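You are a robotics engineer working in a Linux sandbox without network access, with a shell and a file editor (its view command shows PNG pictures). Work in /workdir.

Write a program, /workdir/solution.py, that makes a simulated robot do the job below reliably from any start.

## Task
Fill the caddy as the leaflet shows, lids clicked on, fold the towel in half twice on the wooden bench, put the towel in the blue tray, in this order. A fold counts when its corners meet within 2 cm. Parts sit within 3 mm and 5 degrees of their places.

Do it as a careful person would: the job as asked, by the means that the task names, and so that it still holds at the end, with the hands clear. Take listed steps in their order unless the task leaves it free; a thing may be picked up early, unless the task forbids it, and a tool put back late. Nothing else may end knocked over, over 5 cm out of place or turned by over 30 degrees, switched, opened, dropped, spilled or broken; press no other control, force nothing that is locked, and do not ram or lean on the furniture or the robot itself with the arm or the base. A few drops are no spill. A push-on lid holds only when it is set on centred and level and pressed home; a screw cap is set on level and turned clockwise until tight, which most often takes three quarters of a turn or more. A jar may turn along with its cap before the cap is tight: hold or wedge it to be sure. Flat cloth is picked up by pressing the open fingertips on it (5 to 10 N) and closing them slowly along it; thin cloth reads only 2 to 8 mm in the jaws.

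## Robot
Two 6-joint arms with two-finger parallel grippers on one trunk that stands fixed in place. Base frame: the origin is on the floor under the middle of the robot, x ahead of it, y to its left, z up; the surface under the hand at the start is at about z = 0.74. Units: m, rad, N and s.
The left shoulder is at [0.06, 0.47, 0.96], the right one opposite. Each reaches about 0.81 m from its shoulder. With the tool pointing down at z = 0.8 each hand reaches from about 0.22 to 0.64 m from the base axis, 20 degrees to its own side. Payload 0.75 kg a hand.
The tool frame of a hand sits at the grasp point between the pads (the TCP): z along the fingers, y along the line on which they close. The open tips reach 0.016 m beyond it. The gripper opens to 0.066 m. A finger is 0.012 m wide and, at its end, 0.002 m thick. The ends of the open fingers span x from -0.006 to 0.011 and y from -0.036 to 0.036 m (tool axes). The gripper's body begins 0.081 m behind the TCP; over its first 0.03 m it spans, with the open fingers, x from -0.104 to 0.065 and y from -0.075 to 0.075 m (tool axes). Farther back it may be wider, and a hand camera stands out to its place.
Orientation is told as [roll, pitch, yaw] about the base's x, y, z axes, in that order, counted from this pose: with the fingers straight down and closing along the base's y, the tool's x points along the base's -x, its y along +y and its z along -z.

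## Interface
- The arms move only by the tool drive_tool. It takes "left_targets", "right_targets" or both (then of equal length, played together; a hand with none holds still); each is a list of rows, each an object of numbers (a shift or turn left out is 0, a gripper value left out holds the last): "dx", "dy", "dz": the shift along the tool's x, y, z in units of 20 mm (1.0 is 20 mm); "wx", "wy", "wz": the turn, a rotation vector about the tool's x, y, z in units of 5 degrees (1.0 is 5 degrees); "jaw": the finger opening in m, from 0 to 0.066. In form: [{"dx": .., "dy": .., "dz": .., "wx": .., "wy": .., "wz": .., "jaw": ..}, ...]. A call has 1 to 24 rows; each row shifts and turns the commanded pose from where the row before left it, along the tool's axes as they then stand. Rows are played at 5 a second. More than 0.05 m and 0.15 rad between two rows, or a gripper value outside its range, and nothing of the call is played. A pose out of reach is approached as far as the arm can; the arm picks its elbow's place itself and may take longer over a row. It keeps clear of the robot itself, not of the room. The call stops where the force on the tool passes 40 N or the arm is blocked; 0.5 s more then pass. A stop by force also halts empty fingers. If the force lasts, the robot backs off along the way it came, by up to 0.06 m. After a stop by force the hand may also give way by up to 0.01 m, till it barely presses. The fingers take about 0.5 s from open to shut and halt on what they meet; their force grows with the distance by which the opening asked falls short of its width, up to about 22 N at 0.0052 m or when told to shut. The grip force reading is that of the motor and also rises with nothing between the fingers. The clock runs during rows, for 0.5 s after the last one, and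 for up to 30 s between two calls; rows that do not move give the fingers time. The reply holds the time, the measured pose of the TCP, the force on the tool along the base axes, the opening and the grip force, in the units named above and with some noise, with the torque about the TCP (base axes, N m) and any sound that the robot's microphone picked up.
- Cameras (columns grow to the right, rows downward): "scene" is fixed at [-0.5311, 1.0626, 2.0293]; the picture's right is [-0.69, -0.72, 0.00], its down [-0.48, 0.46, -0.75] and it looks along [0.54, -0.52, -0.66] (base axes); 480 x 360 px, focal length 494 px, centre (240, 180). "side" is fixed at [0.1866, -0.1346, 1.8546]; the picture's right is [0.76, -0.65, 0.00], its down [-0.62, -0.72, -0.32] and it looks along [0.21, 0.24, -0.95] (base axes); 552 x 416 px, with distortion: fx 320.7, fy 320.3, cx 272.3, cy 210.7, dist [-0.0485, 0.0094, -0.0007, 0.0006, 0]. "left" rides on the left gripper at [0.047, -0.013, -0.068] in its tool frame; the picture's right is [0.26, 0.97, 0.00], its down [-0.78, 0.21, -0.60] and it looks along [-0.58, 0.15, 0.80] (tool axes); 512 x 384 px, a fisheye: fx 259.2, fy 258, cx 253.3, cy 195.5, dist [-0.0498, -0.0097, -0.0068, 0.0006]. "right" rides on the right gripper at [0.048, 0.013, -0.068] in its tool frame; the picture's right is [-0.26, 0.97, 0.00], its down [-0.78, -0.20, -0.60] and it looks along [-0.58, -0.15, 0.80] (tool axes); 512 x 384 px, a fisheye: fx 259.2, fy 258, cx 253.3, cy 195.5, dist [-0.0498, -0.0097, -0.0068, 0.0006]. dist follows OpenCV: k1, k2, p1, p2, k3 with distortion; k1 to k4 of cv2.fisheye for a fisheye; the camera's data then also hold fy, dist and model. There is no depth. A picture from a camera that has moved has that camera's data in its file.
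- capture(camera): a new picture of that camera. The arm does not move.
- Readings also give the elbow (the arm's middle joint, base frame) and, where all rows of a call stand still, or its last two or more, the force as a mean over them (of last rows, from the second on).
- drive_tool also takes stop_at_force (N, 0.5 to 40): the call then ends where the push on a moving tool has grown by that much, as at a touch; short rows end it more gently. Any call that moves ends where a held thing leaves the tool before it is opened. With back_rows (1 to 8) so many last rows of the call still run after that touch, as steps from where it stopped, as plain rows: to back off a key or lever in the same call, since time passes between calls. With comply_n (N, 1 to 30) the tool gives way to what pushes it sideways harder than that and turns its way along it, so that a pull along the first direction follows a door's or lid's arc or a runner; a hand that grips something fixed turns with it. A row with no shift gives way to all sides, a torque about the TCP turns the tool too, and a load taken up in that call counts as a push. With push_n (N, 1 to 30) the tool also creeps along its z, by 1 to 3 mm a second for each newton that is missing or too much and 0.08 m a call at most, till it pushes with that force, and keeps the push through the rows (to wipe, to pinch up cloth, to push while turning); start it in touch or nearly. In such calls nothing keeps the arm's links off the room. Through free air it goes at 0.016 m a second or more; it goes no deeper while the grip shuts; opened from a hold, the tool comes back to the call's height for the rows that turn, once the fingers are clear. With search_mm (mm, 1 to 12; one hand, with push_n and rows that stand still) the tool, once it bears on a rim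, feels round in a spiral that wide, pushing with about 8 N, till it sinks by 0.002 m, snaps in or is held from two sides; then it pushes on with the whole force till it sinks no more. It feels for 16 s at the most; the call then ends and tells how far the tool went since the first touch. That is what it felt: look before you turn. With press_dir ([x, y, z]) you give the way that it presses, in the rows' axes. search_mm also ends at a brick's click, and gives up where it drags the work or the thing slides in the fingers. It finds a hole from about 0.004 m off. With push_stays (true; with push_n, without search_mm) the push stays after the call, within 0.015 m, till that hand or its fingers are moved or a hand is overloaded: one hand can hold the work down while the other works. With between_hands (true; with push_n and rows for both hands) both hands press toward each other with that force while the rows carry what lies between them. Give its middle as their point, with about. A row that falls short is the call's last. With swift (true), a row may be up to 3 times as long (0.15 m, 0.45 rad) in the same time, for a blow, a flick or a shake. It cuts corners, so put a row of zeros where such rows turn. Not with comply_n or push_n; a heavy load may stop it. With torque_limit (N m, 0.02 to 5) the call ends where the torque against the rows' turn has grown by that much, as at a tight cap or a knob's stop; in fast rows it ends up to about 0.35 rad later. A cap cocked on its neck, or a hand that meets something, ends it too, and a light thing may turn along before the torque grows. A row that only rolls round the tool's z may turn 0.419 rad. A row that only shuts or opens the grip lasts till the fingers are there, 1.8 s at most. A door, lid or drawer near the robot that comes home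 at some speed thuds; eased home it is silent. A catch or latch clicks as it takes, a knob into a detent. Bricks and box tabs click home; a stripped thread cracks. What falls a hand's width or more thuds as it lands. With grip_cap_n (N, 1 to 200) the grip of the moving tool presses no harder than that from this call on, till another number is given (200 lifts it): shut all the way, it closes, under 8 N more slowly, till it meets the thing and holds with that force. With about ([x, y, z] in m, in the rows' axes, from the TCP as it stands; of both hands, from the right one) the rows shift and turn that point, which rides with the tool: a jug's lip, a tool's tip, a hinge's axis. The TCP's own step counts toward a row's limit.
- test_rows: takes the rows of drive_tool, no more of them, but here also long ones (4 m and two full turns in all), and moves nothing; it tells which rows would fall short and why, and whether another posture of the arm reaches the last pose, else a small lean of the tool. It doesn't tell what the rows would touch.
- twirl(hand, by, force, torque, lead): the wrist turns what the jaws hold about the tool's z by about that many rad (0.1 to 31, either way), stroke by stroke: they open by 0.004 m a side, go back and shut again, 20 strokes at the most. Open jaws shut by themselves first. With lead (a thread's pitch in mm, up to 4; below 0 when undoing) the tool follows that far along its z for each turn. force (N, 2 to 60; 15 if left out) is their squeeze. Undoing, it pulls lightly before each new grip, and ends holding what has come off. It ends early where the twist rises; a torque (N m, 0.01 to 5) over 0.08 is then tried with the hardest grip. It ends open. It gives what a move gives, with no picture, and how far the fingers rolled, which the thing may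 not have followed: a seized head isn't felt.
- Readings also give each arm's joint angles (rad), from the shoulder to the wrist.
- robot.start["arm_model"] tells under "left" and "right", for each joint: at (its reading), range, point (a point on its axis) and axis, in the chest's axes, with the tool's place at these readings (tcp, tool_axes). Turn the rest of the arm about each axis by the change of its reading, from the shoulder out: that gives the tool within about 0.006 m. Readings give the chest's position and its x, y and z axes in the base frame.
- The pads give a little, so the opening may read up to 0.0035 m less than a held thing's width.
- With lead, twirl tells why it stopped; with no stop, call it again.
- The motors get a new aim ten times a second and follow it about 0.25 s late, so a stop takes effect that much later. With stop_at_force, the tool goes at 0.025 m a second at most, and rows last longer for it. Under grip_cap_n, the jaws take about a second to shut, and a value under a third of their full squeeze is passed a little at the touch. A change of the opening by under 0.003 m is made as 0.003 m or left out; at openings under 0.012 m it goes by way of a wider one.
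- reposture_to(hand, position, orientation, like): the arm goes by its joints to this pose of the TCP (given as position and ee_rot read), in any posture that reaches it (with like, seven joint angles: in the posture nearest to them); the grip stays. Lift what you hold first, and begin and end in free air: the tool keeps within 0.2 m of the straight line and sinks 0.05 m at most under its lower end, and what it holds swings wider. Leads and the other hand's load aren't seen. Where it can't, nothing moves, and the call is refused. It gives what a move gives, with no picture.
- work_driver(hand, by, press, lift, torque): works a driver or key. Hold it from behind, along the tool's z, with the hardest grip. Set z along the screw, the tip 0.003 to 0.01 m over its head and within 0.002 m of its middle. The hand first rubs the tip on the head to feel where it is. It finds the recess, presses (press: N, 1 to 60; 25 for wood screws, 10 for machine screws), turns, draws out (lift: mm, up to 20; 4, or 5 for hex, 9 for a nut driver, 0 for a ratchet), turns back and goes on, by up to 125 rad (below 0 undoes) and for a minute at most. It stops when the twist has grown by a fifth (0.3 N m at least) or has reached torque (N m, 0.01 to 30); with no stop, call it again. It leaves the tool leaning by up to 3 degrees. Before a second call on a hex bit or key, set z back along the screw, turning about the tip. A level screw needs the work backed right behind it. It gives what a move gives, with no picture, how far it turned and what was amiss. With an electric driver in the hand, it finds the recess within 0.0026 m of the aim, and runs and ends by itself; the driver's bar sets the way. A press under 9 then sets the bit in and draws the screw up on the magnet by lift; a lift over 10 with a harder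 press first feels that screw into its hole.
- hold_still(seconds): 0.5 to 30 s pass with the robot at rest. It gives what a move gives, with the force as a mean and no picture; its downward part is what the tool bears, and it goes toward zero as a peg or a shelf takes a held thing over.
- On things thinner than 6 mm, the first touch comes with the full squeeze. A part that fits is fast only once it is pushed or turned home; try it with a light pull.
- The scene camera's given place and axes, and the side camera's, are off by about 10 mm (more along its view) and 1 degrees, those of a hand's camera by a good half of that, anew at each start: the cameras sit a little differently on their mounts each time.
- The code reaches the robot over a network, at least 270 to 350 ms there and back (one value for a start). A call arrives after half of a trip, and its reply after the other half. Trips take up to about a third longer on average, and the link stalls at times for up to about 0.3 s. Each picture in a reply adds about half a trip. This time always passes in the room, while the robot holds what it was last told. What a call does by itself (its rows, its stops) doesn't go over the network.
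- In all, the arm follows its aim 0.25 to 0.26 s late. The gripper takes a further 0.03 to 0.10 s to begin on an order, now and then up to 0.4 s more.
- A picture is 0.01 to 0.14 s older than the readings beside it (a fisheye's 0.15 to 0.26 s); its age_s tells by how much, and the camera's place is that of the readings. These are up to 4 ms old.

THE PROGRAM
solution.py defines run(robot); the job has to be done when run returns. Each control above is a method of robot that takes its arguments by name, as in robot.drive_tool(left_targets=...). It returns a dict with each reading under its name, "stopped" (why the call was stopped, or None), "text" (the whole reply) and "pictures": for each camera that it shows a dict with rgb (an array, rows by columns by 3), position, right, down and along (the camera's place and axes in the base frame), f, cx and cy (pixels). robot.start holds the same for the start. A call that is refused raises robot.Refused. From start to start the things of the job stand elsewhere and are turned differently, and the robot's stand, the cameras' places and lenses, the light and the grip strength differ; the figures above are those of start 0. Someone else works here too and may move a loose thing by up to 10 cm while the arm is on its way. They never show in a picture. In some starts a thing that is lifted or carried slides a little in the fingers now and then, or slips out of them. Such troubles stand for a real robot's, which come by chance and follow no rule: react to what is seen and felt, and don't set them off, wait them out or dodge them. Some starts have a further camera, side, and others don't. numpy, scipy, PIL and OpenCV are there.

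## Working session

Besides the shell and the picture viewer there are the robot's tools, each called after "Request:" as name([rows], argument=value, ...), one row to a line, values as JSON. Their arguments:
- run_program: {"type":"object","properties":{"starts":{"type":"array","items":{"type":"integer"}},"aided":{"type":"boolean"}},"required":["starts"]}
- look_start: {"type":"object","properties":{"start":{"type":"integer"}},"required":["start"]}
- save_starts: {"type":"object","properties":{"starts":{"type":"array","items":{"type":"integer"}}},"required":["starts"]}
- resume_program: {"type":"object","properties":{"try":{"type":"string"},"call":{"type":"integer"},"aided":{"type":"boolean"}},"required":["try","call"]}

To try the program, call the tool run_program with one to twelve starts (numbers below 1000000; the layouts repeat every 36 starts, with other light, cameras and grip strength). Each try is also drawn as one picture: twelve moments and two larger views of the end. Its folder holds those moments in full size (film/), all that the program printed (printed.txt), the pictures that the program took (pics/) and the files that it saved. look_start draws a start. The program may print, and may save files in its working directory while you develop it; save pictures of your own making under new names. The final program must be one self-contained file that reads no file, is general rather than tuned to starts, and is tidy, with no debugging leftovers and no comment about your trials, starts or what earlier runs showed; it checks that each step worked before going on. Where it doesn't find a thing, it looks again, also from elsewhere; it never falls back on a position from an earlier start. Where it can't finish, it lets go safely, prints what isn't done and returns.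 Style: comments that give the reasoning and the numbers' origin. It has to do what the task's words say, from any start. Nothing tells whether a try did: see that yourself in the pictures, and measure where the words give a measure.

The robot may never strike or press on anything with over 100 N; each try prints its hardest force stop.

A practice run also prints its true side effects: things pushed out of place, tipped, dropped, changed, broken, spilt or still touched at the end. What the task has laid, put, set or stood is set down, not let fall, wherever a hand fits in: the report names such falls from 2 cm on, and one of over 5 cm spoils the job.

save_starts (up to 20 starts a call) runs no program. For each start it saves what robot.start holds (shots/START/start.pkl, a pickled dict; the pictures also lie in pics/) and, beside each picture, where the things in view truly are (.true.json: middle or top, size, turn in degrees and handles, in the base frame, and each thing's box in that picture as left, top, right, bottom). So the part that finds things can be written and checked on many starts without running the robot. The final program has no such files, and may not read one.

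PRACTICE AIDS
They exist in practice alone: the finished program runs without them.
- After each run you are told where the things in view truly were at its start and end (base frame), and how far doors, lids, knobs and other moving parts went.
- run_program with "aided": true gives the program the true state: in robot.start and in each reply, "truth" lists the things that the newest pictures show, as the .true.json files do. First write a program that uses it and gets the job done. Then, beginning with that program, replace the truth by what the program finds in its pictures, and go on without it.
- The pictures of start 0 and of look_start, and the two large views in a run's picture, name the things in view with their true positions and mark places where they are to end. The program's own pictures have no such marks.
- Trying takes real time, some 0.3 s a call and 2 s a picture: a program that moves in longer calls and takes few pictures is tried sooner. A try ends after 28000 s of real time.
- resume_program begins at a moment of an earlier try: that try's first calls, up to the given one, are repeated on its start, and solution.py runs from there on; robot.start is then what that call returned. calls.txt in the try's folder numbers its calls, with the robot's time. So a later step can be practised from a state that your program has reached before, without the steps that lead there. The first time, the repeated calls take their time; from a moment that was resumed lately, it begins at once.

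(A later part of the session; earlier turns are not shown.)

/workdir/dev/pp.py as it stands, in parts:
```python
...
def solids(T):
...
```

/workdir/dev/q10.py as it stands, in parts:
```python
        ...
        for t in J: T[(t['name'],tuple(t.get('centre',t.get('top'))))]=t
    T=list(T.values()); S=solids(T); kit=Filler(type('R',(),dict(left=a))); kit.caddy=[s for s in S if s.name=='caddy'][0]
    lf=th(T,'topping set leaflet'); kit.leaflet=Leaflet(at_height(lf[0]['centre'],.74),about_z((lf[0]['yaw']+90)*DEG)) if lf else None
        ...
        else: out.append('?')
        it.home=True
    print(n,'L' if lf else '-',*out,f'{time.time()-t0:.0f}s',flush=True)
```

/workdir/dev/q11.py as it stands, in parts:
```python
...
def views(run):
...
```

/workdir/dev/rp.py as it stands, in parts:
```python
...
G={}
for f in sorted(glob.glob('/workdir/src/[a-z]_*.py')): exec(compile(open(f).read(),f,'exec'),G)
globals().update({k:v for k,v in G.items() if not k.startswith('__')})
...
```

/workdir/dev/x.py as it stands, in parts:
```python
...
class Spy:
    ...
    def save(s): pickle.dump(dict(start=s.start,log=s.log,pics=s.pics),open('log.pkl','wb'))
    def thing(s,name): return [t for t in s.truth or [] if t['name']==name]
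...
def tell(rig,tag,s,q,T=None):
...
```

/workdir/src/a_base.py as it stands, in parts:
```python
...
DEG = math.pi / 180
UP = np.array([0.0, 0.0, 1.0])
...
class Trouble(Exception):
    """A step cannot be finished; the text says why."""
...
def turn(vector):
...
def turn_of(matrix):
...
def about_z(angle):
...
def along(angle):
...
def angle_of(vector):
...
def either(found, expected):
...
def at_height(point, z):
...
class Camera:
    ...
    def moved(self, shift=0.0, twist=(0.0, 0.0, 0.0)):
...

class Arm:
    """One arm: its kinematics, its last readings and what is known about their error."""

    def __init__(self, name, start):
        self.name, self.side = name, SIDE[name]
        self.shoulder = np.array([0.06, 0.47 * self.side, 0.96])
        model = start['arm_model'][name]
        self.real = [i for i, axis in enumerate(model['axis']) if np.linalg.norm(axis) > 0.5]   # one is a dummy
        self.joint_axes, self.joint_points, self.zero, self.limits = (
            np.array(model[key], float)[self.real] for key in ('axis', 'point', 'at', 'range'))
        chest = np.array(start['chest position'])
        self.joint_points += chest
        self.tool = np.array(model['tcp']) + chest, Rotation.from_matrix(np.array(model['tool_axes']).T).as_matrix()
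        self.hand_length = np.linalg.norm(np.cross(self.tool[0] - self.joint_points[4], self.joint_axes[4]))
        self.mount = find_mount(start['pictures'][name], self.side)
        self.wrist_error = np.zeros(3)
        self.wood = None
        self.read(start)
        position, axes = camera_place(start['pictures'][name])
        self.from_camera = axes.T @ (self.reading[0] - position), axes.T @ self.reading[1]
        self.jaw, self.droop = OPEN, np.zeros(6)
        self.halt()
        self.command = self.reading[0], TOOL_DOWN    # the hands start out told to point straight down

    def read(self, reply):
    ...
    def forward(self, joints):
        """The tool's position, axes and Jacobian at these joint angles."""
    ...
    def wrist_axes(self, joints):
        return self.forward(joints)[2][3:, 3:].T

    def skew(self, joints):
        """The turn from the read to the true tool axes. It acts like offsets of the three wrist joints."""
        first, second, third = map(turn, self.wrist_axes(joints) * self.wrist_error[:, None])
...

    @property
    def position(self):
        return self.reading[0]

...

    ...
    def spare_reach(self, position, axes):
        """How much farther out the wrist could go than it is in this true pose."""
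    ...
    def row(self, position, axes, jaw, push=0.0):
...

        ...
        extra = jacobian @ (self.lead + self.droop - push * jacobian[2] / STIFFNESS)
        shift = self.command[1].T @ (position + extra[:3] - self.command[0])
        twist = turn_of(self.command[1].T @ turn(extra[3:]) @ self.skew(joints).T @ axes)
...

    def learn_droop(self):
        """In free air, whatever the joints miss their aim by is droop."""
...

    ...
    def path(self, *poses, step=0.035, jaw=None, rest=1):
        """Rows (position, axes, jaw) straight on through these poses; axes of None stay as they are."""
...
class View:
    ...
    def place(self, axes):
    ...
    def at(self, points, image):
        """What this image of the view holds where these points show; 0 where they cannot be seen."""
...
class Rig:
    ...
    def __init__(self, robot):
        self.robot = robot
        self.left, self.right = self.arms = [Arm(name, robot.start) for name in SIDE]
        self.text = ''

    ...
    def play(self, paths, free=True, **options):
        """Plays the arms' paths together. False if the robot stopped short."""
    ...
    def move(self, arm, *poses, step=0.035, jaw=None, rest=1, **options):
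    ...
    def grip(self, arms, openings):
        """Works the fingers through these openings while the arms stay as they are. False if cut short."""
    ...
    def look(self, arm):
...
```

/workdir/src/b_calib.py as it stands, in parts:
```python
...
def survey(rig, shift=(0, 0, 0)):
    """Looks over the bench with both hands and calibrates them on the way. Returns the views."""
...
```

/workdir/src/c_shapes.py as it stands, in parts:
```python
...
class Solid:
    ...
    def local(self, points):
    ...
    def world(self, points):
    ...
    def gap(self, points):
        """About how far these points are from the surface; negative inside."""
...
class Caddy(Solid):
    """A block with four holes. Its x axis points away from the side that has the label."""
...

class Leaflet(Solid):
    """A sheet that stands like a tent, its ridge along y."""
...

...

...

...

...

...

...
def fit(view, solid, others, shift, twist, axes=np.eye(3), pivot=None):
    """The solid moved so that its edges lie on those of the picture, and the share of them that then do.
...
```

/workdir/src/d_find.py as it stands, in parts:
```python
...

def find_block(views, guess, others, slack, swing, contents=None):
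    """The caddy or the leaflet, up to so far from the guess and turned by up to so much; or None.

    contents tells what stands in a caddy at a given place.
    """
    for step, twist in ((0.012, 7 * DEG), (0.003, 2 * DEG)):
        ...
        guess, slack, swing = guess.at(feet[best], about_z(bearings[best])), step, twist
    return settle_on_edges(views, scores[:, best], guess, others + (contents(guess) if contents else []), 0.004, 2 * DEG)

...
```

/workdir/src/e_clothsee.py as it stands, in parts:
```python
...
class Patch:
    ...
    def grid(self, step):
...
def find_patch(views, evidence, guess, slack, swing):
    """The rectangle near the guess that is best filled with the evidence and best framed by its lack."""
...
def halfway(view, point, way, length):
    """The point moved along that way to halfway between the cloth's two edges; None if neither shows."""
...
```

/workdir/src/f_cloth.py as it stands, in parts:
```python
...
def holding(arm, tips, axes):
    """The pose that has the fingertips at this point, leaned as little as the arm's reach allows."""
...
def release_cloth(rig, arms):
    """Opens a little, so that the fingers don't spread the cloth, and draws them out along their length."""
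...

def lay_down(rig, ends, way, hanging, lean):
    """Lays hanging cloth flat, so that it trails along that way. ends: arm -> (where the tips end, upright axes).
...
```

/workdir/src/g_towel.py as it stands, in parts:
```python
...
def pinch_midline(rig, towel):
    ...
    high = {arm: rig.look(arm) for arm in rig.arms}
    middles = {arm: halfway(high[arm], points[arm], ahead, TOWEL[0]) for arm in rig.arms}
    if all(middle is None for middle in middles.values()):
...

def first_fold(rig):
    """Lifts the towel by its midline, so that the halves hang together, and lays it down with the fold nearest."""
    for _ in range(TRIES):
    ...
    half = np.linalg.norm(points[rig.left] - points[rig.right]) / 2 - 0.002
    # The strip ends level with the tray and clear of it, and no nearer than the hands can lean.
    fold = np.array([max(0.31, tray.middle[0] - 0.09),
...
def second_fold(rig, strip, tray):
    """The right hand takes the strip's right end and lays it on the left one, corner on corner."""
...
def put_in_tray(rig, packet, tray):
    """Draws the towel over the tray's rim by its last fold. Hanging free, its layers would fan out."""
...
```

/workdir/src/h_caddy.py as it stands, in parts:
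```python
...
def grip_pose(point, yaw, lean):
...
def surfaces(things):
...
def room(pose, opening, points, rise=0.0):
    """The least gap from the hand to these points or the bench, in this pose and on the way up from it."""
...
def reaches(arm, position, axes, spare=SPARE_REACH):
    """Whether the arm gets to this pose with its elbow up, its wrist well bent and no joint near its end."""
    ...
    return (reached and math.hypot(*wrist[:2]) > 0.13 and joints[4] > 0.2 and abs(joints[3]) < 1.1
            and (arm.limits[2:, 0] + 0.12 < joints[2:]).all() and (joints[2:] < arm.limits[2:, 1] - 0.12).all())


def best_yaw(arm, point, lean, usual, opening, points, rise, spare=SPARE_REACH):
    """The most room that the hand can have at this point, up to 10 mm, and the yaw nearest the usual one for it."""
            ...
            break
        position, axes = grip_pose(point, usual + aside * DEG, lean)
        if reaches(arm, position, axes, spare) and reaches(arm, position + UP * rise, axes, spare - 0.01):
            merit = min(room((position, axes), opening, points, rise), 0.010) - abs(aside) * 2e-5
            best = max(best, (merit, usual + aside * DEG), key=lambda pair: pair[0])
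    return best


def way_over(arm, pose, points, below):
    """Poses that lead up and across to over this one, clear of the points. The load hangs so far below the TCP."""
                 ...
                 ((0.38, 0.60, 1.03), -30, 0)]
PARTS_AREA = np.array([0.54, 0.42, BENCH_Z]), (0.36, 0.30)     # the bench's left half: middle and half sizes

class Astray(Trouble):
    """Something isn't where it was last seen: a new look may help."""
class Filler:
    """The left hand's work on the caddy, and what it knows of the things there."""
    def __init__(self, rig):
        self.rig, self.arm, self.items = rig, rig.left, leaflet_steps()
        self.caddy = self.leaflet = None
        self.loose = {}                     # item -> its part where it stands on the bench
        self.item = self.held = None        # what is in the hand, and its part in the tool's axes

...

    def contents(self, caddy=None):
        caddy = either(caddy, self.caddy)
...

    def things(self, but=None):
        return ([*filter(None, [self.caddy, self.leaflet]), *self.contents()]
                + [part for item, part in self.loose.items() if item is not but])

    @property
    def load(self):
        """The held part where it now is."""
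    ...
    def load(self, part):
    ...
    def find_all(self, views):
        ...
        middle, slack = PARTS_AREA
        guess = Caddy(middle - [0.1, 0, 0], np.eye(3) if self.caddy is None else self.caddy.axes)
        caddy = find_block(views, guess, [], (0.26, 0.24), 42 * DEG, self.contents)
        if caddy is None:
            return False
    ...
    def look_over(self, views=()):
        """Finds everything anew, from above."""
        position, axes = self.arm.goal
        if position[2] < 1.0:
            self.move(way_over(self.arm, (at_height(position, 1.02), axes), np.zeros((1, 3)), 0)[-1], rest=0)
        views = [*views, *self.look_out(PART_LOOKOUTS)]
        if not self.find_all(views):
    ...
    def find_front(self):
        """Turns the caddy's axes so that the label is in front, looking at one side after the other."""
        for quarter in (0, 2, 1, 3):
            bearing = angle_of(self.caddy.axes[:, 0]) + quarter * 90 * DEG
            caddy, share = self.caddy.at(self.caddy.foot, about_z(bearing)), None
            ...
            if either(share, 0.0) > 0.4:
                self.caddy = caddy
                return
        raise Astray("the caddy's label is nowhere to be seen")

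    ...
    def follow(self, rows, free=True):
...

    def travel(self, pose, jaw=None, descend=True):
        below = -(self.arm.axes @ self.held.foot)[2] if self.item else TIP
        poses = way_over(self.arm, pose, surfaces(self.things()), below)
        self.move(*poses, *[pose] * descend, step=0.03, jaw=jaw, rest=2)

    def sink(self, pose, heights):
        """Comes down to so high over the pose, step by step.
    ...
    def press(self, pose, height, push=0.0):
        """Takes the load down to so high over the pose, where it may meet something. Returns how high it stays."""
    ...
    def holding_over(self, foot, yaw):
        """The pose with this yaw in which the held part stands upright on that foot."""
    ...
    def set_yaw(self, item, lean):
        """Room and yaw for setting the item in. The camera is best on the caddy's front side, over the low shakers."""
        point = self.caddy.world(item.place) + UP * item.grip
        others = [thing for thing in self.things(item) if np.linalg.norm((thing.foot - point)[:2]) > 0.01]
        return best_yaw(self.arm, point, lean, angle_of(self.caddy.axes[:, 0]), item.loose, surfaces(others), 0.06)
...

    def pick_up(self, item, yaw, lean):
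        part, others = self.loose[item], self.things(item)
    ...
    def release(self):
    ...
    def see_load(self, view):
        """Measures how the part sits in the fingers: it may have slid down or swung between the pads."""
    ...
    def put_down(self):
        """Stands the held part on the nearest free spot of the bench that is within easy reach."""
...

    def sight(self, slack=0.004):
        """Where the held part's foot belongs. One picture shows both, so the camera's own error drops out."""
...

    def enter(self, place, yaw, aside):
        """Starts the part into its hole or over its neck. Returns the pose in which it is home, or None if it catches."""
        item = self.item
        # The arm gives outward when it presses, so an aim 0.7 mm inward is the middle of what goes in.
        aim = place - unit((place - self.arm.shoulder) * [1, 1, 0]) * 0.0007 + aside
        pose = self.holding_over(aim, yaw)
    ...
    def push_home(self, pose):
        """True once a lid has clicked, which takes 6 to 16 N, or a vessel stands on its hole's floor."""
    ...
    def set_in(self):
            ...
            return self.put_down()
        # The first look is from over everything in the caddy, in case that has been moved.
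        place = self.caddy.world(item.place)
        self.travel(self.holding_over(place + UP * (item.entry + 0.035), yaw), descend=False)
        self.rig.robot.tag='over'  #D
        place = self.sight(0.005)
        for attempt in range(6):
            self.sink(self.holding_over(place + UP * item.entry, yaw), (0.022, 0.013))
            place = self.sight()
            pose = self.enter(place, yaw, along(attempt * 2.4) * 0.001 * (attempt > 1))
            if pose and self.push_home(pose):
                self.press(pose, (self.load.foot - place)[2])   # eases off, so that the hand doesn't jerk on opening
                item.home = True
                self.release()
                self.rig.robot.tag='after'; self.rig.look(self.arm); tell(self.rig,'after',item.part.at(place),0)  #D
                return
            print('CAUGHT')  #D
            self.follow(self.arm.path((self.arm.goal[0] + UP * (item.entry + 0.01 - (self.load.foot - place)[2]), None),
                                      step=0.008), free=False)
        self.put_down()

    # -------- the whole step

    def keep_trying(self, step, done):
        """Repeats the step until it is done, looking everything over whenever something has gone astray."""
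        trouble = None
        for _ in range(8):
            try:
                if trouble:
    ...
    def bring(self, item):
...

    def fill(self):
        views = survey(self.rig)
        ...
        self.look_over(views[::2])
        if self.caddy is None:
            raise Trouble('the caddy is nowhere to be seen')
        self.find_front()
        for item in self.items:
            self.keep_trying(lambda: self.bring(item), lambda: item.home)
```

```bash
cd /workdir; cp -r src dev/src_v1; python - <<'EOF'
import re
def sub(f,a,b,n=1):
    s=open(f).read(); assert s.count(a)>=1,(f,a); 
    if n==1: assert s.count(a)==1,(f,a,s.count(a))
    open(f,'w').write(s.replace(a,b))
A='src/a_base.py'; C='src/c_shapes.py'; D='src/d_find.py'; H='src/h_caddy.py'
# --- the caddy with what stands in it
sub(C,'''class Leaflet(Solid):''','''class FilledCaddy(Caddy):
    """The caddy and the parts that stand in it, which are given in its axes, as one thing."""

    def __init__(self, caddy, inside):
        super().__init__(caddy.foot, caddy.axes)
        self.inside = inside

    def local_gap(self, points):
        return np.min([super().local_gap(points), *(part.gap(points) for part in self.inside)], 0)

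    def edges(self, eye):
        return super().edges(eye) + [(part.world(points), ways) for part in self.inside
                                     for points, ways in part.edges(part.local(eye))]

    def hull(self):
        return np.vstack([super().hull(), *(part.world(part.hull()) for part in self.inside)])

    def pieces(self):
        """The bare caddy and then each part, where they stand."""
        return [Caddy(self.foot, self.axes), *(part.at(self.world(part.foot), self.axes) for part in self.inside)]


class Leaflet(Solid):''')
sub(D,'''def find_block(views, guess, others, slack, swing, contents=None):
    """The caddy or the leaflet, up to so far from the guess and turned by up to so much; or None.

    contents tells what stands in a caddy at a given place.
    """''','''def find_block(views, guess, slack, swing):
    """The caddy or the leaflet, up to so far from the guess and turned by up to so much; or None."""''')
sub(D,"guess, others + (contents(guess) if contents else []), 0.004, 2 * DEG)","guess, [], 0.004, 2 * DEG)")
EOF
cat > dev/q22.py <<'EOF'
# group fit: agreement at the true place and when the caddy is elsewhere
from q11 import *
import time
rng=np.random.default_rng(0); good=[];bad=[]
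for run in sys.argv[1:]:
  for v in views(run):
    if v is None or v.tag not in('over',): continue
    S=solids(v.truth); c=[s for s in S if s.name=='caddy']
    if not c: continue
    c=c[0]; P=[s for s in S if s.name!='caddy']
    inside=[p for p in P if np.abs(c.local(p.foot)[:2]).max()<0.04 and min(abs(p.foot[2]-z) for z in(0.748,0.8373,0.8041))<0.002 and np.linalg.norm(p.foot-v.reading[0])>0.03]
    held=min(P,key=lambda p:np.linalg.norm(p.world(UP*p.height*0.6)-v.reading[0])); inside=[p for p in inside if p is not held]
    f=FilledCaddy(c,[p.at(c.local(p.foot)) for p in inside]); others=[p for p in P if all(p is not i for i in inside)]
    t=time.time(); g,q=fit(v,f,others,(0.006,0.006,0.003),(0.012,0.012,0.025)); t=time.time()-t; n=len(fit.debug[0])
    b,q0=fit(v,c,others+inside,(0.006,0.006,0.003),(0.012,0.012,0.025))
    w=fit(v,f.at(f.foot+along(rng.uniform(0,7))*rng.uniform(0.03,0.1)),others,(0.006,0.006,0.003),(0.012,0.012,0.025))[1]
    good.append((q,q0,n,t)); bad.append(w)
    if q<0.6 or w>0.45: print(run,v.call,len(inside),n,round(q,2),round(q0,2),round(w,2),((g.foot-b.foot)*1000).round(1))
good=np.array(good); print(len(good),np.percentile(good,[0,2,10,50,100],axis=0)); print(np.percentile(bad,[50,90,98,100]))
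EOF
cd dev; python q22.py 032_start27 032_start34 032_start11 032_start18 2>&1 | tail -40
```

```text
032_start27 37 0 119 0.97 0.97 0.5 [0. 0. 0.]
032_start27 187 2 305 0.89 0.91 0.45 [-0.1 -0.   0.1]
032_start34 37 0 105 0.91 0.91 0.45 [0. 0. 0.]
032_start34 276 7 377 0.54 0.66 0.28 [ 4.1 -0.9 -0.2]
032_start34 298 7 376 0.58 0.75 0.3 [-0.3 -0.1  0.6]
032_start34 307 7 353 0.56 0.83 0.39 [-0.4  0.1 -0.2]
032_start34 385 7 316 0.59 0.85 0.24 [ 0.3  0.1 -0.3]
032_start34 407 7 328 0.58 0.88 0.29 [-0.6  0.3  0.5]
032_start34 416 7 329 0.59 0.79 0.28 [-0.3  0.2  0.2]
032_start34 446 7 338 0.57 0.87 0.27 [ 0.3  0.2 -0.3]
032_start34 455 7 332 0.58 0.83 0.29 [ 0.6  0.1 -0.9]
032_start34 473 7 337 0.58 0.76 0.3 [ 1.3 -1.3 10.4]
032_start34 482 7 340 0.59 0.88 0.31 [-0.2  0.3 -0.2]
032_start34 524 7 335 0.55 0.85 0.32 [-0.6 -0.1 -0.3]
032_start34 527 7 339 0.6 0.81 0.28 [0.2 0.3 0.1]
032_start34 540 7 329 0.52 0.85 0.29 [-0.5 -0.1 -0.2]
032_start34 553 7 319 0.53 0.91 0.28 [-0.4 -0.3 -0.1]
032_start34 566 7 322 0.58 0.87 0.27 [-0.5 -0.1 -0.3]
032_start11 224 7 331 0.59 0.79 0.26 [ 0.1 -0.2  0.1]
114 [[  0.5198   0.      49.       0.115 ]
 [  0.5444   0.      56.26     0.1225]
 [  0.5865   0.6468 108.3      0.1926]
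 [  0.7282   0.837  321.       0.4701]
 [  0.9828   1.     475.       0.8296]]
[0.2662 0.3701 0.4504 0.5039]
```

```bash
cd /workdir; for k in vessel caddy held above at; do echo -n "$k: "; grep -h "^\[[0-9]*\] $k " runs/03[12]*/out.txt | grep -o "q=[0-9.]*" | cut -c3- | sort -n | awk '{a[NR]=$1} END{print NR, a[1],a[2],a[3],a[int(NR*0.02)+1],a[int(NR*0.05)+1],a[int(NR*0.1)+1],a[int(NR/2)]}'; done; grep -H "\] vessel " runs/03[12]*/out.txt | awk -F'q=' '$2+0<0.62' | cut -c1-150; python dev/cs.py 032 | grep -A4 "lid" | grep -v "^--" | grep -v start34 | cut -c1-210 | head -30
```

```text
vessel: 139 0.00 0.30 0.43 0.43 0.48 0.59 0.79
caddy: 263 0.00 0.00 0.00 0.00 0.54 0.64 0.88
held: 274 0.50 0.64 0.69 0.74 0.79 0.81 0.93
above: 115 0.17 0.71 0.74 0.74 0.74 0.77 0.89
at: 143 0.65 0.72 0.73 0.73 0.76 0.80 0.90
runs/032_start32/out.txt:[245] vessel cocoa shaker q=0.57 tilt=[0.5 0.4] err [0.2 3.4 0.8] true [0.276, 0.344, 0.78] tilt 0
runs/032_start34/out.txt:[295] vessel cocoa shaker q=0.00 tilt=[0.1 0. ] err [ -1.9 -11.7   1. ] true [0.432, 0.368, 0.78] tilt 0
runs/032_start34/out.txt:[298] vessel cocoa shaker q=0.30 tilt=[0.  0.4] err [ -2.6 -17.3   2.2] true [0.432, 0.368, 0.78] tilt 0
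runs/032_start34/out.txt:[385] vessel cocoa shaker q=0.55 tilt=[-1.7 -0.1] err [ 0.7 -2.8  8.9] true [0.433, 0.367, 0.78] tilt 0
runs/032_start34/out.txt:[553] vessel cocoa shaker q=0.57 tilt=[-0.5  1.2] err [ 0.6 -3.6 11.8] true [0.434, 0.368, 0.78] tilt 0
runs/032_start34/out.txt:[566] vessel cocoa shaker q=0.59 tilt=[-0.3  1.4] err [ 1.1 -3.7 12.4] true [0.434, 0.368, 0.78] tilt 0
runs/032_start34/out.txt:[579] vessel cocoa shaker q=0.59 tilt=[-0.7  1.2] err [ 1.2 -2.7 12.7] true [0.434, 0.367, 0.78] tilt 0
runs/032_start34/out.txt:[592] vessel cocoa shaker q=0.59 tilt=[-0.1  0.8] err [ 1.6 -2.5 13.9] true [0.434, 0.367, 0.78] tilt 0
runs/032_start34/out.txt:[623] vessel cocoa shaker q=0.47 tilt=[0.7 0.1] err [ 4.6 -4.9 13.7] true [0.433, 0.367, 0.78] tilt 0
runs/032_start34/out.txt:[626] vessel cocoa shaker q=0.56 tilt=[0.5 0.8] err [ 1.4 -2.2 12.8] true [0.433, 0.367, 0.78] tilt 0
runs/032_start34/out.txt:[639] vessel cocoa shaker q=0.53 tilt=[-0.4  0.4] err [ 2.1 -2.5 13.6] true [0.433, 0.367, 0.78] tilt 0
runs/032_start34/out.txt:[655] vessel cocoa shaker q=0.44 tilt=[0.2 0.5] err [ 2.  -2.4 14.4] true [0.433, 0.367, 0.78] tilt 0
runs/032_start34/out.txt:[671] vessel cocoa shaker q=0.44 tilt=[0.2 0.3] err [ 2.2 -2.8 14.2] true [0.433, 0.367, 0.78] tilt 0
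runs/032_start34/out.txt:[684] vessel cocoa shaker q=0.43 tilt=[0.2 0.7] err [ 2.  -3.1 14. ] true [0.433, 0.367, 0.78] tilt 0
runs/032_start34/out.txt:[697] vessel cocoa shaker q=0.48 tilt=[-0.   0.4] err [ 1.8 -3.4 13.6] true [0.433, 0.367, 0.78] tilt 0
032_start18 shaker lid [0.3606 0.5034 0.74  ] -24 15 True 418. 3.1
   call 249 q 0.91 0.81 0.76 vis [ 0.5 -0.4  0.5] | [-0.9 -0.5 7.3]F3 [-0.1 -1.3 7. ]F6
   call 261 q 1.00 0.98 0.69 vis [-0.3 -0.1  0.7] | [ 3.1 -0.9 9. ]F4 [ 4.1 -1.3 8.5]F9
   call 270 q 0.97 0.96 0.67 vis [-0.3 -0.3  0.3] | [ 0.9 -0.5 7.5]F5 [ 1.4 -0.5 7.1]F10
   call 279 q 0.94 0.93 0.76 vis [ 0.  -0.3  0.6] | [-0.4 0.7 7.1]F4 [ 0.4 -0.5 5.8]F6 [-1. -0.6 0.9]F7 [-1.1 -0.8 -0.2]F13
032_start32 bottle lid [0.3597 0.5237 0.74  ] 10 15 True 255.0 -4.
   call 162 q 1.00 0.86 0.84 vis [ 0.9  0.4 -0.7] | [ 1.2 -1. 11.2]F4 [ 3.1 -0.8 9.7]F10
   call 171 q 1.00 0.92 0.88 vis [-0.4  0.6  0.7] | [ 0.8 -0.7 11.7]F6 [ 3.5 -1.4 11. ]F12
   call 180 q 0.97 0.84 0.88 vis [ 0.5  0.6 -0.5] | [ 1.4 -0.2 11.5]F5 [ 3. -1.2 10.9]F9
   call 195 q 0.97 0.91 0.89 vis [ 0.   0.7 -0.1] | [ 0.5 -1.4 11.5]F4 [ 0.5 -0.8 7.6]F3 [ 0.6 -0.5 1.2]F8 [0.7 0.2 0.1]F15
   call 157 q 0.94 0.84 0.75 vis [2.2 1.7 1. ] | [ 1. -0.5 10.8]F2 [ 1.3 0.2 10.4]F8
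   call 166 q 0.91 0.95 0.76 vis [1.4 2.4 0.8] | [ 0.4 0.2 11.3]F6 [ 1.2 0. 10.7]F12
   call 178 q 0.88 1.00 0.77 vis [1.6 1.9 1.4] | [ 0.3 1. 11.4]F4 [ 0.8 0.9 11.1]F12
   call 187 q 0.79 0.97 0.86 vis [1.5 2.2 1.1] | [ 0.6 0.3 10.5]F4 [0.9 0.6 6.5]F3 [ 0.5 -0.4 1.1]F10 [-0. -0.7 1.2]F-3
   call 238 q 0.85 0.75 0.97 vis [0.4 1.3 1.2] | [ 0.7 -0.9 7.3]F3 [ 0.8 -0.8 6.8]F7
   call 250 q 0.74 0.55 0.87 vis [0.3 1.1 3.5] | [0.3 0.5 8.4]F6 [ 0.2 -0.3 5.2]F2 [1.1 0.4 3.5]F12 [1.4 0.6 2.3]F16
   call 298 q 0.91 0.54 0.30 vis [ 5.6 14.9  6.7] | [-0.1 -0.3 11.6]F11 [ 0. -0.4 11.5]F14
   call 353 q 0.86 0.76 0.63 vis [ 0.3  1.  -2.8] | [-0.6 0.  6.1]F2 [ 0.4 -0.6 5.4]F6 [ 1.3 -0.9 4.9]F16 [ 1.9 -1.3 4.7]F21
   call 372 q 0.94 0.59 0.66 vis [ 0.4  1.6 -2.7] | [-0.4 -0.1 6.6]F2 [-0.4 -0.3 5. ]F3 [-0.1 -0.7 3.8]F11 [ 0.5 -0.9 3.6]F20
   call 385 q 0.94 0.77 0.55 vis [-0.2  0.6 -3.2] | [-1.9 0.6 6. ]F2 [-0.8 0.2 5.1]F6 [ 0.1 -0.4 4. ]F16 [ 1.1 -0.4 3.9]F21
   call 398 q 0.97 1.00 0.73 vis [-0.4  2.   0.9] | [-0.7 0.1 8.6]F4 [-0.2 -0.  8. ]F10
   call 446 q 0.81 0.81 0.77 vis [0.  1.5 1.4] | [ 0.3 -0.8 9.1]F6 [ 0.6 -0.9 8.7]F11
   call 455 q 0.79 0.80 0.79 vis [0.1 2.  1.5] | [ 1.1 -0.3 9.2]F6 [ 1.8 -0.9 9. ]F12
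   call 464 q 0.91 0.89 0.81 vis [0.1 1.9 1.6] | [ 0.7 -0.9 9.1]F5 [ 0.8 -0.9 8.7]F9
   call 473 q 0.97 0.85 0.78 vis [0.9 2.  1.1] | [ 0.9 -0.1 9.4]F6 [ 1.4 -0.4 9.1]F11
   call 527 q 1.00 0.75 0.73 vis [-1.3  1.7 -3.6] | [-0.1 0.3 6.9]F2 [0.4 0.1 4.4]F3 [ 0.9 -0.6 3.3]F13 [ 1.4 -0.8 3.1]F19
   call 540 q 0.89 0.85 0.64 vis [ 0.1  1.5 -5.6] | [ 0.5 -1.1 7.2]F2 [-0.3 -1.1 4.4]F2 [ 0.4 -1.3 2. ]F11 [ 0.7 -1.5 1.6]F16
   call 553 q 0.97 0.84 0.57 vis [-0.1  2.2 -5.6] | [-0.5 -0.4 6. ]F3 [-0.7 0.  3.1]F2 [-0.1 -0.1 1.8]F10 [ 0.1 -0.1 1.5]F17
   call 566 q 0.94 0.79 0.59 vis [-0.2  2.3 -6.3] | [-0.9 -0.8 6.4]F2 [-0.5 -1.1 3.8]F3 [ 0.1 -1.4 0.9]F12 [ 0.1 -1.5 0.8]F16
   call 626 q 1.00 0.71 0.56 vis [-1.3  1.1 -7.3] | [-0.2 -0.7 7.3]F3 [ 0.7 -0.9 4.1]F2 [ 0.7 -1.4 0.8]F7 [ 0.7 -1.7 0.4]F14
```

```bash
cd /workdir; cat > dev/ed.py <<'EOF'
def sub(f,a,b,n=1):
    s=open(f).read(); assert s.count(a)>=1,(f,a)
    if n==1: assert s.count(a)==1,(f,a,s.count(a))
    open(f,'w').write(s.replace(a,b))
def between(f,a,b,new):
    s=open(f).read(); assert s.count(a)==1,(f,a,s.count(a)); i=s.index(a); j=s.index(b,i) if b else len(s)
    open(f,'w').write(s[:i]+new+s[j:])
A,B,C,D,E,F,G,H,I=('/workdir/src/'+n+'.py' for n in('a_base','b_calib','c_shapes','d_find','e_clothsee','f_cloth','g_towel','h_caddy','i_run'))
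EOF
python - <<'EOF'
exec(open('/workdir/dev/ed.py').read())
# --- the robot's own body
sub(A,'''    def __init__(self, name, start):
        self.name, self.side = name, SIDE[name]
''','''    def __init__(self, robot, name):
        start = robot.start
        self.robot, self.name, self.side = robot, name, SIDE[name]
''')
sub(A,"[Arm(name, robot.start) for name in SIDE]","[Arm(robot, name) for name in SIDE]")
sub(A,'''class Arm:
''','''def step_between(first, second):
    """The shift and the turn from one pose to the other, in the axes of the first."""
    return first[1].T @ (second[0] - first[0]), turn_of(first[1].T @ second[1])


def as_row(shift, twist):
    return dict(zip(('dx', 'dy', 'dz', 'wx', 'wy', 'wz'), map(float, (*(shift / 0.02), *(twist / (5 * DEG))))))


class Arm:
''')
between(A,"        shift = self.command[1].T @ (position + extra[:3]","    def learn_droop",'''        steps = step_between(self.command, (position + extra[:3], turn(extra[3:]) @ self.skew(joints).T @ axes))
        # A row may step 0.05 m and 0.15 rad; what is left over goes into the next one.
        shift, twist = (step / max(1.0, np.linalg.norm(step) / most) for step, most in zip(steps, (0.049, 0.147)))
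        self.command = self.command[0] + self.command[1] @ shift, self.command[1] @ turn(twist)
        self.aim, self.goal, self.jaw = joints, (position, axes), jaw
        return {**as_row(shift, twist), 'jaw': float(jaw)}

    def meets_body(self, joints):
        """Whether the robot keeps the hand out of this posture, or out of a press from it, to spare its own body."""
        position, axes, _ = self.forward(joints)
        if position[0] > 0.30:
            return False
        poses = [self.command, (np.array([0.36, position[1], 0.95]), axes), (position - [0.004, 0, 0.008], axes)]
        rows = [as_row(*step_between(*pair)) for pair in zip(poses, poses[1:])]
        return "robot's body" in self.robot.test_rows(**{f'{self.name}_targets': rows})['text']

''')
sub(H,'''(joints[2:] < arm.limits[2:, 1] - 0.12).all())''','''(joints[2:] < arm.limits[2:, 1] - 0.12).all()
            and not arm.meets_body(joints))''')
between(H,"        position, axes = grip_pose(point, usual + aside * DEG, lean)","    return best\n",'''        position, axes = grip_pose(point, usual + aside * DEG, lean)
        merit = min(room((position, axes), opening, points, rise), 0.010) - abs(aside) * 2e-5
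        if merit > best[0] and reaches(arm, position + UP * rise, axes, spare - 0.01) and reaches(arm, position, axes, spare):
            best = merit, usual + aside * DEG
''')
# --- filled caddy
between(H,"    def contents(self, caddy=None):","    @property\n    def load",'''    def things(self, but=None):
        return [*filter(None, [self.caddy, self.leaflet]), *(part for item, part in self.loose.items() if item is not but)]

''')
between(H,"        guess = Caddy(middle - [0.1, 0, 0]","        if caddy is None",'''        guess = either(self.caddy, FilledCaddy(Caddy(middle), [])).at(middle - AHEAD * 0.1)
        caddy = find_block(views, guess, (0.26, 0.24), 42 * DEG)
''')
between(H,"        others = [thing for thing in self.things(item) if np.linalg.norm((thing.foot - point)","    def pick_up",'''        others = [thing for thing in self.things(item) if thing is not self.caddy] + self.caddy.pieces()
        others = [thing for thing in others if np.linalg.norm((thing.foot - point)[:2]) > 0.01]     # but the lid's vessel
        return best_yaw(self.arm, point, lean, angle_of(self.caddy.axes[:, 0]), item.loose, surfaces(others), 0.06)

    def plan_grip(self, item):
        """Yaw and lean for taking the item, and whether it can go into the caddy in that grip."""
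        arm, point, points = self.arm, self.loose[item].world(UP * item.grip), surfaces(self.things(item))
        plans = []
        for lean, spare in LEANS:
            gap, yaw = best_yaw(arm, point, lean, angle_of(point - arm.shoulder), item.wide, points, item.rise, spare)
            if yaw is None:
                continue
            gap -= abs(lean - LEANS[0][0]) * 0.003
            strain = max(0.0, SPARE_REACH - arm.spare_reach(*grip_pose(point, yaw, lean)))
            plans.append((0.4 * (gap - strain / 5), yaw, lean, False))      # a second grip has to win some room
            if gap > 0.003 and lean < 36 * DEG:
                plans.append((min(gap, self.set_yaw(item, lean)[0] + 0.003), yaw, lean, True))
                if plans[-1][0] > 0.008:
                    break
        if not plans:
            raise Trouble(f'the {item.part.name} is out of reach')
        return max(plans)[1:]

''')
sub(H,'''PARTS_AREA = np''','''# Leans for a grip, best first, and the reach to be spared with each. The farthest parts need the last ones.
LEANS = ([(lean * DEG, SPARE_REACH) for lean in (15, 20, 25, 10, 30, 35, 5, 0, 40, 45, 50)]
         + [(lean * DEG, 0.004) for lean in (35, 40, 45, 50, 55, 60)])
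PARTS_AREA = np''')
between(H,"    def sight(self","    def enter",'''    def sight(self, slack):
        """Where the held part's foot belongs. One picture shows both, so the camera's own error drops out."""
        item, view = self.item, self.rig.look(self.arm)
        self.see_load(view)
        others = [self.load, *self.loose.values()]
        caddy, whole = fit(view, self.caddy, others, slack, (0.012, 0.012, 0.025))
        tell(self.rig,'caddy',caddy,whole)  #D
        # The parts have a millimetre of play in their holes, so the one thing that takes the load is fitted alone.
        place = caddy.world(item.place)
        base, *rest = sorted(caddy.pieces(), key=lambda thing: np.linalg.norm((thing.foot - place)[:2]))
        swing = 1e-4 if item.is_lid else 0.01
        found, agrees = fit(view, base, rest + others, (0.001,) * 3, (0.008, 0.008, swing), pivot=place)
        tell(self.rig,'vessel',found,agrees)  #D
        if whole < 0.42 or max(whole, agrees) < 0.56:      # in the wrong place, half of the edges agree at most
            raise Astray('the caddy has moved')
        print('   off',((self.load.foot-place)*1000).round(1),'place',place)  #D
        return caddy, found.world(base.local(place)) if agrees > 0.5 else place

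''')
between(H,"        # The first look is from over everything","    # -------- the whole step",'''        # The first look is from over everything in the caddy, in case that has been moved.
        self.caddy = self.caddy.at(at_height(self.caddy.foot, BENCH_Z))
        place = self.caddy.world(item.place)
        level = max(place[2] + item.entry + 0.035, surfaces([self.caddy])[:, 2].max() + 0.018)
        self.travel(self.holding_over(at_height(place, level), yaw))
        self.rig.robot.tag='over'  #D
        caddy, place = self.sight((0.006, 0.006, 0.003))
        self.caddy = caddy.at(caddy.foot, about_z(angle_of(caddy.axes[:, 0])))
        for attempt in range(6):
            self.sink(self.holding_over(place + UP * item.entry, yaw), (0.022, 0.013))
            caddy, place = self.sight((0.004, 0.004, 0.002))
            # A picture tells little of the distance, so the height stays as first seen.
            self.caddy = caddy.at(at_height(caddy.foot, self.caddy.foot[2]), about_z(angle_of(caddy.axes[:, 0])))
            pose = self.enter(place, yaw, along(attempt * 2.4) * 0.0012 * (attempt > 1))
            if pose and self.push_home(pose):
                self.press(pose, (self.load.foot - place)[2])   # eases off, so that the hand doesn't jerk on opening
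                item.home = True
                self.caddy.inside = self.caddy.inside + [item.part.at(item.place)]
                self.release()
                self.rig.robot.tag='after'; self.rig.look(self.arm); tell(self.rig,'after',item.part.at(place),0)  #D
                return
            print('CAUGHT')  #D
            self.follow(self.arm.path((self.arm.goal[0] + UP * (item.entry + 0.01 - (self.load.foot - place)[2]), None),
                                      step=0.008), free=False)
        self.put_down()

''')
sub(H,'''    def travel(self, pose, jaw=None, descend=True):''','''    def travel(self, pose, jaw=None):''')
sub(H,"self.move(*poses, *[pose] * descend, step=0.03","self.move(*poses, pose, step=0.03")
sub(H,"so an aim 0.7 mm inward is","so an aim 1 mm inward is"); sub(H,"* 0.0007 + aside","* 0.001 + aside")
between(H,"    def fill(self):",None,'''    def get_bearings(self, views):
        """Finds the leaflet, the caddy and the parts, and which way round the caddy stands."""
        self.leaflet = find_block(views, Leaflet(self.rig.bench + [0.2, 0.02, 0]), (0.15, 0.2), 21 * DEG)
        self.look_over(views[::2])
        self.keep_trying(self.find_front, lambda: self.oriented)

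    def fill(self):
        self.get_bearings(survey(self.rig))
        for item in self.items:
            self.keep_trying(lambda: self.bring(item), lambda: item.home)
''')
sub(H,'''        self.caddy = self.leaflet = None
''','''        self.caddy = self.leaflet = None
        self.oriented = False               # whether the caddy's front is known
''')
sub(H,'''        for quarter in (0, 2, 1, 3):
''','''        if self.caddy is None:
            raise Astray('the caddy is nowhere to be seen')
        for quarter in (0, 2, 1, 3):
''')
sub(H,'''                self.caddy = caddy
                return
''','''                self.caddy, self.oriented = caddy, True
                return
''')
EOF
grep -n "Arm(" dev/*.py | head; cat dev/rp.py | head -20
```

```text
dev/q12.py:3:    L=load(run); a=Arm(name,L['start']); p,R=a.command; q=a.joints; out=[]
dev/rp.py:9:def arms_of(L): return {h:Arm(h,L['start']) for h in SIDE}
# replay helpers: build arms and views from a saved log
import sys; sys.path[:0]=['/workdir/src','/workdir/dev']
from sheet import *
import numpy as np, glob
np.set_printoptions(precision=4, suppress=True, linewidth=200)
G={}
for f in sorted(glob.glob('/workdir/src/[a-z]_*.py')): exec(compile(open(f).read(),f,'exec'),G)
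globals().update({k:v for k,v in G.items() if not k.startswith('__')})
def arms_of(L): return {h:Arm(h,L['start']) for h in SIDE}
def view_of(arms,p):
    a=arms[p['cam']]; a.read(p['reading']); v=View(a,p); v.truth=p.get('truth'); v.tag=p.get('tag'); return v
def th(T,name): return [t for t in T if t['name']==name]
def rect(v,x0=0.1,x1=0.9,y0=-0.7,y1=0.75,res=0.002,z=0.74,img=None,cam=None):
    X,Y=np.meshgrid(np.arange(x1,x0,-res),np.arange(y1,y0,-res),indexing='ij')
    uv=(cam or v.camera).project(np.dstack([X,Y,X*0+z])); return sample(v.rgb if img is None else img,uv,cv2.BORDER_CONSTANT)
```

```bash
cd /workdir; sed -i "s/Arm(h,L\['start'\])/Arm(FakeRobot(L['start']),h)/; s/^def arms_of/class FakeRobot:\n    def __init__(s,start): s.start=start\n    def test_rows(s,**k): return dict(text='')\ndef arms_of/" dev/rp.py; sed -i "s/Arm(name,L\['start'\])/Arm(FakeRobot(L['start']),name)/" dev/q12.py
python - <<'EOF'
exec(open('/workdir/dev/ed.py').read())
sub(G,'''def first_fold(rig):
    """Lifts the towel by its midline, so that the halves hang together, and lays it down with the fold nearest."""''',
'''def strip_place(towel, tray, caddy):
    """The middle of the first fold: level with the tray, no nearer than the hands can lean, and with
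    room for a finger between the strip's ends and the tray and the caddy, as far as these leave any."""
    right = tray.grid(0.01)[..., 1].max() + 0.03 + TOWEL[1] / 2
    left = surfaces([caddy])[:, 1].min() - 0.02 - TOWEL[1] / 2
    y = np.clip(towel.middle[1], right, left) if right < left else max(0.4 * left + 0.6 * right, right - 0.012)
    return np.array([max(0.31, tray.middle[0] - 0.09), y, BENCH_Z])


def first_fold(rig, caddy):
    """Lifts the towel by its midline, so that the halves hang together, and lays it down with the fold nearest."""''')
between(G,"    # The strip ends level with the tray","    lay_down(","    fold = strip_place(towel, tray, caddy)\n")
sub(G,'''    middles = {arm: halfway(''','''    there = find_patch(list(high.values()), cloth_evidence, towel, 0.06, 3 * DEG)
    print('towel shift',there and there.middle-towel.middle,there and (there.bearing-towel.bearing)/DEG)  #D
    if there is None or np.linalg.norm(there.middle - towel.middle) > 0.025:     # it has been moved
        return None
    middles = {arm: halfway(''')
open(I,'w').write('''

# ---------------------------------------------------------------- the job

def let_go(rig, filler):
    """Sets down what the hands hold and takes them up, clear of the work."""
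    try:
        if filler.item:
            filler.put_down()
        arms = [arm for arm in rig.arms if arm.jaw < 0.001 and not filler.item]     # shut on the towel
        if arms:
            rig.play({arm: arm.path(holding(arm, at_height(arm.goal[0], BENCH_Z + 0.035), arm.goal[1]), step=0.012)
                      for arm in arms}, free=False)
            release_cloth(rig, arms)
        rig.play({arm: arm.path(holding(arm, at_height(arm.goal[0], max(arm.goal[0][2], 0.95)), arm.goal[1]), step=0.015)
                  for arm in rig.arms})
    except (Trouble, rig.robot.Refused) as trouble:
        print(f'The hands could not be cleared: {trouble}.')


def run(robot):
    rig = Rig(robot)
    filler = Filler(rig)
    undone = ['filling the caddy', 'the first fold', 'the second fold', 'putting the towel in the tray']
    try:
        filler.fill()
        undone.pop(0)
        strip, tray = first_fold(rig, filler.caddy)
        undone.pop(0)
        packet = second_fold(rig, strip, tray)
        undone.pop(0)
        put_in_tray(rig, packet, tray)
        print('Done: the caddy is filled and the folded towel lies in the tray.')
    except (Trouble, robot.Refused) as trouble:
        print(f"Stopped, as {trouble}. Not done: {', '.join(undone)}.")
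        let_go(rig, filler)
''')
sub(H,'''        position, axes = self.arm.goal
        if position[2] < 1.0:
            self.move(way_over(self.arm, (at_height(position, 1.02), axes), np.zeros((1, 3)), 0)[-1], rest=0)
        views = [*views''','''        self.rise()
        views = [*views''')
sub(H,'''    def sink(self, pose, heights):''','''    def rise(self):
        """Goes straight up, over everything on the bench."""
        position, axes = self.arm.goal
        if position[2] < 1.0:
            self.move(way_over(self.arm, (at_height(position, 1.02), axes), np.zeros((0, 3)), 0)[-1], rest=0)

    def sink(self, pose, heights):''')
sub(H,'''lambda: item.home)
''','''lambda: item.home)
        self.rise()
''')
EOF
cat > dev/build.py <<'EOF'
import glob,re,sys
s=''.join(open(f).read() for f in sorted(glob.glob('/workdir/src/[a-z]_*.py')))
s=''.join(l for l in s.splitlines(True) if not l.rstrip().endswith('#D'))
compile(s,'solution.py','exec'); open(sys.argv[1] if len(sys.argv)>1 else '/workdir/solution.py','w').write(s); print(len(s.splitlines()),'lines; longest',max(map(len,s.splitlines())))
EOF
cat > dev/sol_all.py <<'EOF'
exec(open('/workdir/dev/x.py').read())
whole=run
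def run(robot):
    sp=Spy(robot)
    try: whole(sp)
    finally: sp.save()
EOF
python dev/build.py; python -m pyflakes solution.py 2>&1 | head; cd dev; sed -i "s/kit.caddy=\[s for s in S if s.name=='caddy'\]\[0\]/kit.caddy=FilledCaddy([s for s in S if s.name=='caddy'][0],[])/; s/it.home=True/it.home=True; kit.caddy.inside=kit.caddy.inside+[it.part.at(it.place)]/" q10.py; timeout 500 python q10.py | cut -c1-200 | grep -E "PARK|FAIL|^27|^3 "
```

```text
1826 lines; longest 127
python3.13: No module named pyflakes
0 - 20:-15/15>10:0 20:18/15>9:30 20:13/15>10:0 20:8/15>9:30 12:-18/15>10:0 20:-4/15>10:0 16:-10/45PARK(20) 20:-7/15>10:0 2s
3 L 20:-18/15>10:0 20:-5/15>9:30 15:-12/15>10:0 20:8/15>9:30 20:-2/15>10:0 20:-10/15>10:0 13:-140/15>10:0 20:-12/15>10:0 4s
5 - 11:-8/50PARK(7) 20:-3/15>9:30 20:-12/15>10:0 20:6/15>9:30 20:15/15>10:0 20:6/15>10:0 20:-20/15>10:0 20:-9/15>10:0 3s
6 - 20:15/15>10:0 20:-6/45PARK(24) 20:-9/15>10:0 17:-1/15>9:30 10:-139/20>10:0 11:1/5>10:0 20:-14/15>10:0 20:0/15>10:0 7s
18 - 20:1/15>10:0 20:-10/15>9:30 20:-13/55PARK(15) 20:3/15>9:30 20:-20/15>10:0 20:-13/45PARK(22) 10:-12/5>10:0 20:-24/15>10:0 3s
27 L 20:-12/15>10:0 17:-1/15>9:30 12:-60/35>9:50 20:6/15>9:30 20:-2/15>10:0 20:-14/35>10:10 10:33/5>10:0 20:-16/15>10:0 3s
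28 - 20:14/15>10:0 20:-9/15>9:30 20:-1/15>10:0 20:-13/15>9:30 20:-19/15>10:0 11:-15/0>10:0 16:-5/45PARK(5) 20:1/15>10:0 2s
```

```bash
cd /workdir; cp dev/sol_all.py solution.py; cat > dev/ps.sh <<'EOF'
#!/bin/bash
# summary of whole runs
for d in $(ls -d /workdir/runs/$1_start* | sort -V); do echo "== $(basename $d): $(grep -c '^plan' $d/out.txt) plans, $(grep -c 'snap' $d/out.txt) snaps, $(grep -c 'CAUGHT' $d/out.txt) caught, $(grep -c ' gate' $d/out.txt) gates | $(grep -E '^Done|^Stopped|^The hands' $d/out.txt | cut -c1-${2:-90})"; grep -E "ASTRAY|LOST|STOPPED|Trouble|False|thud|out of reach" $d/out.txt | cut -c1-150 | head -${3:-8}; tail -2 $d/printed.txt 2>/dev/null | cut -c1-200; done
EOF
```

```text
(no output)
```

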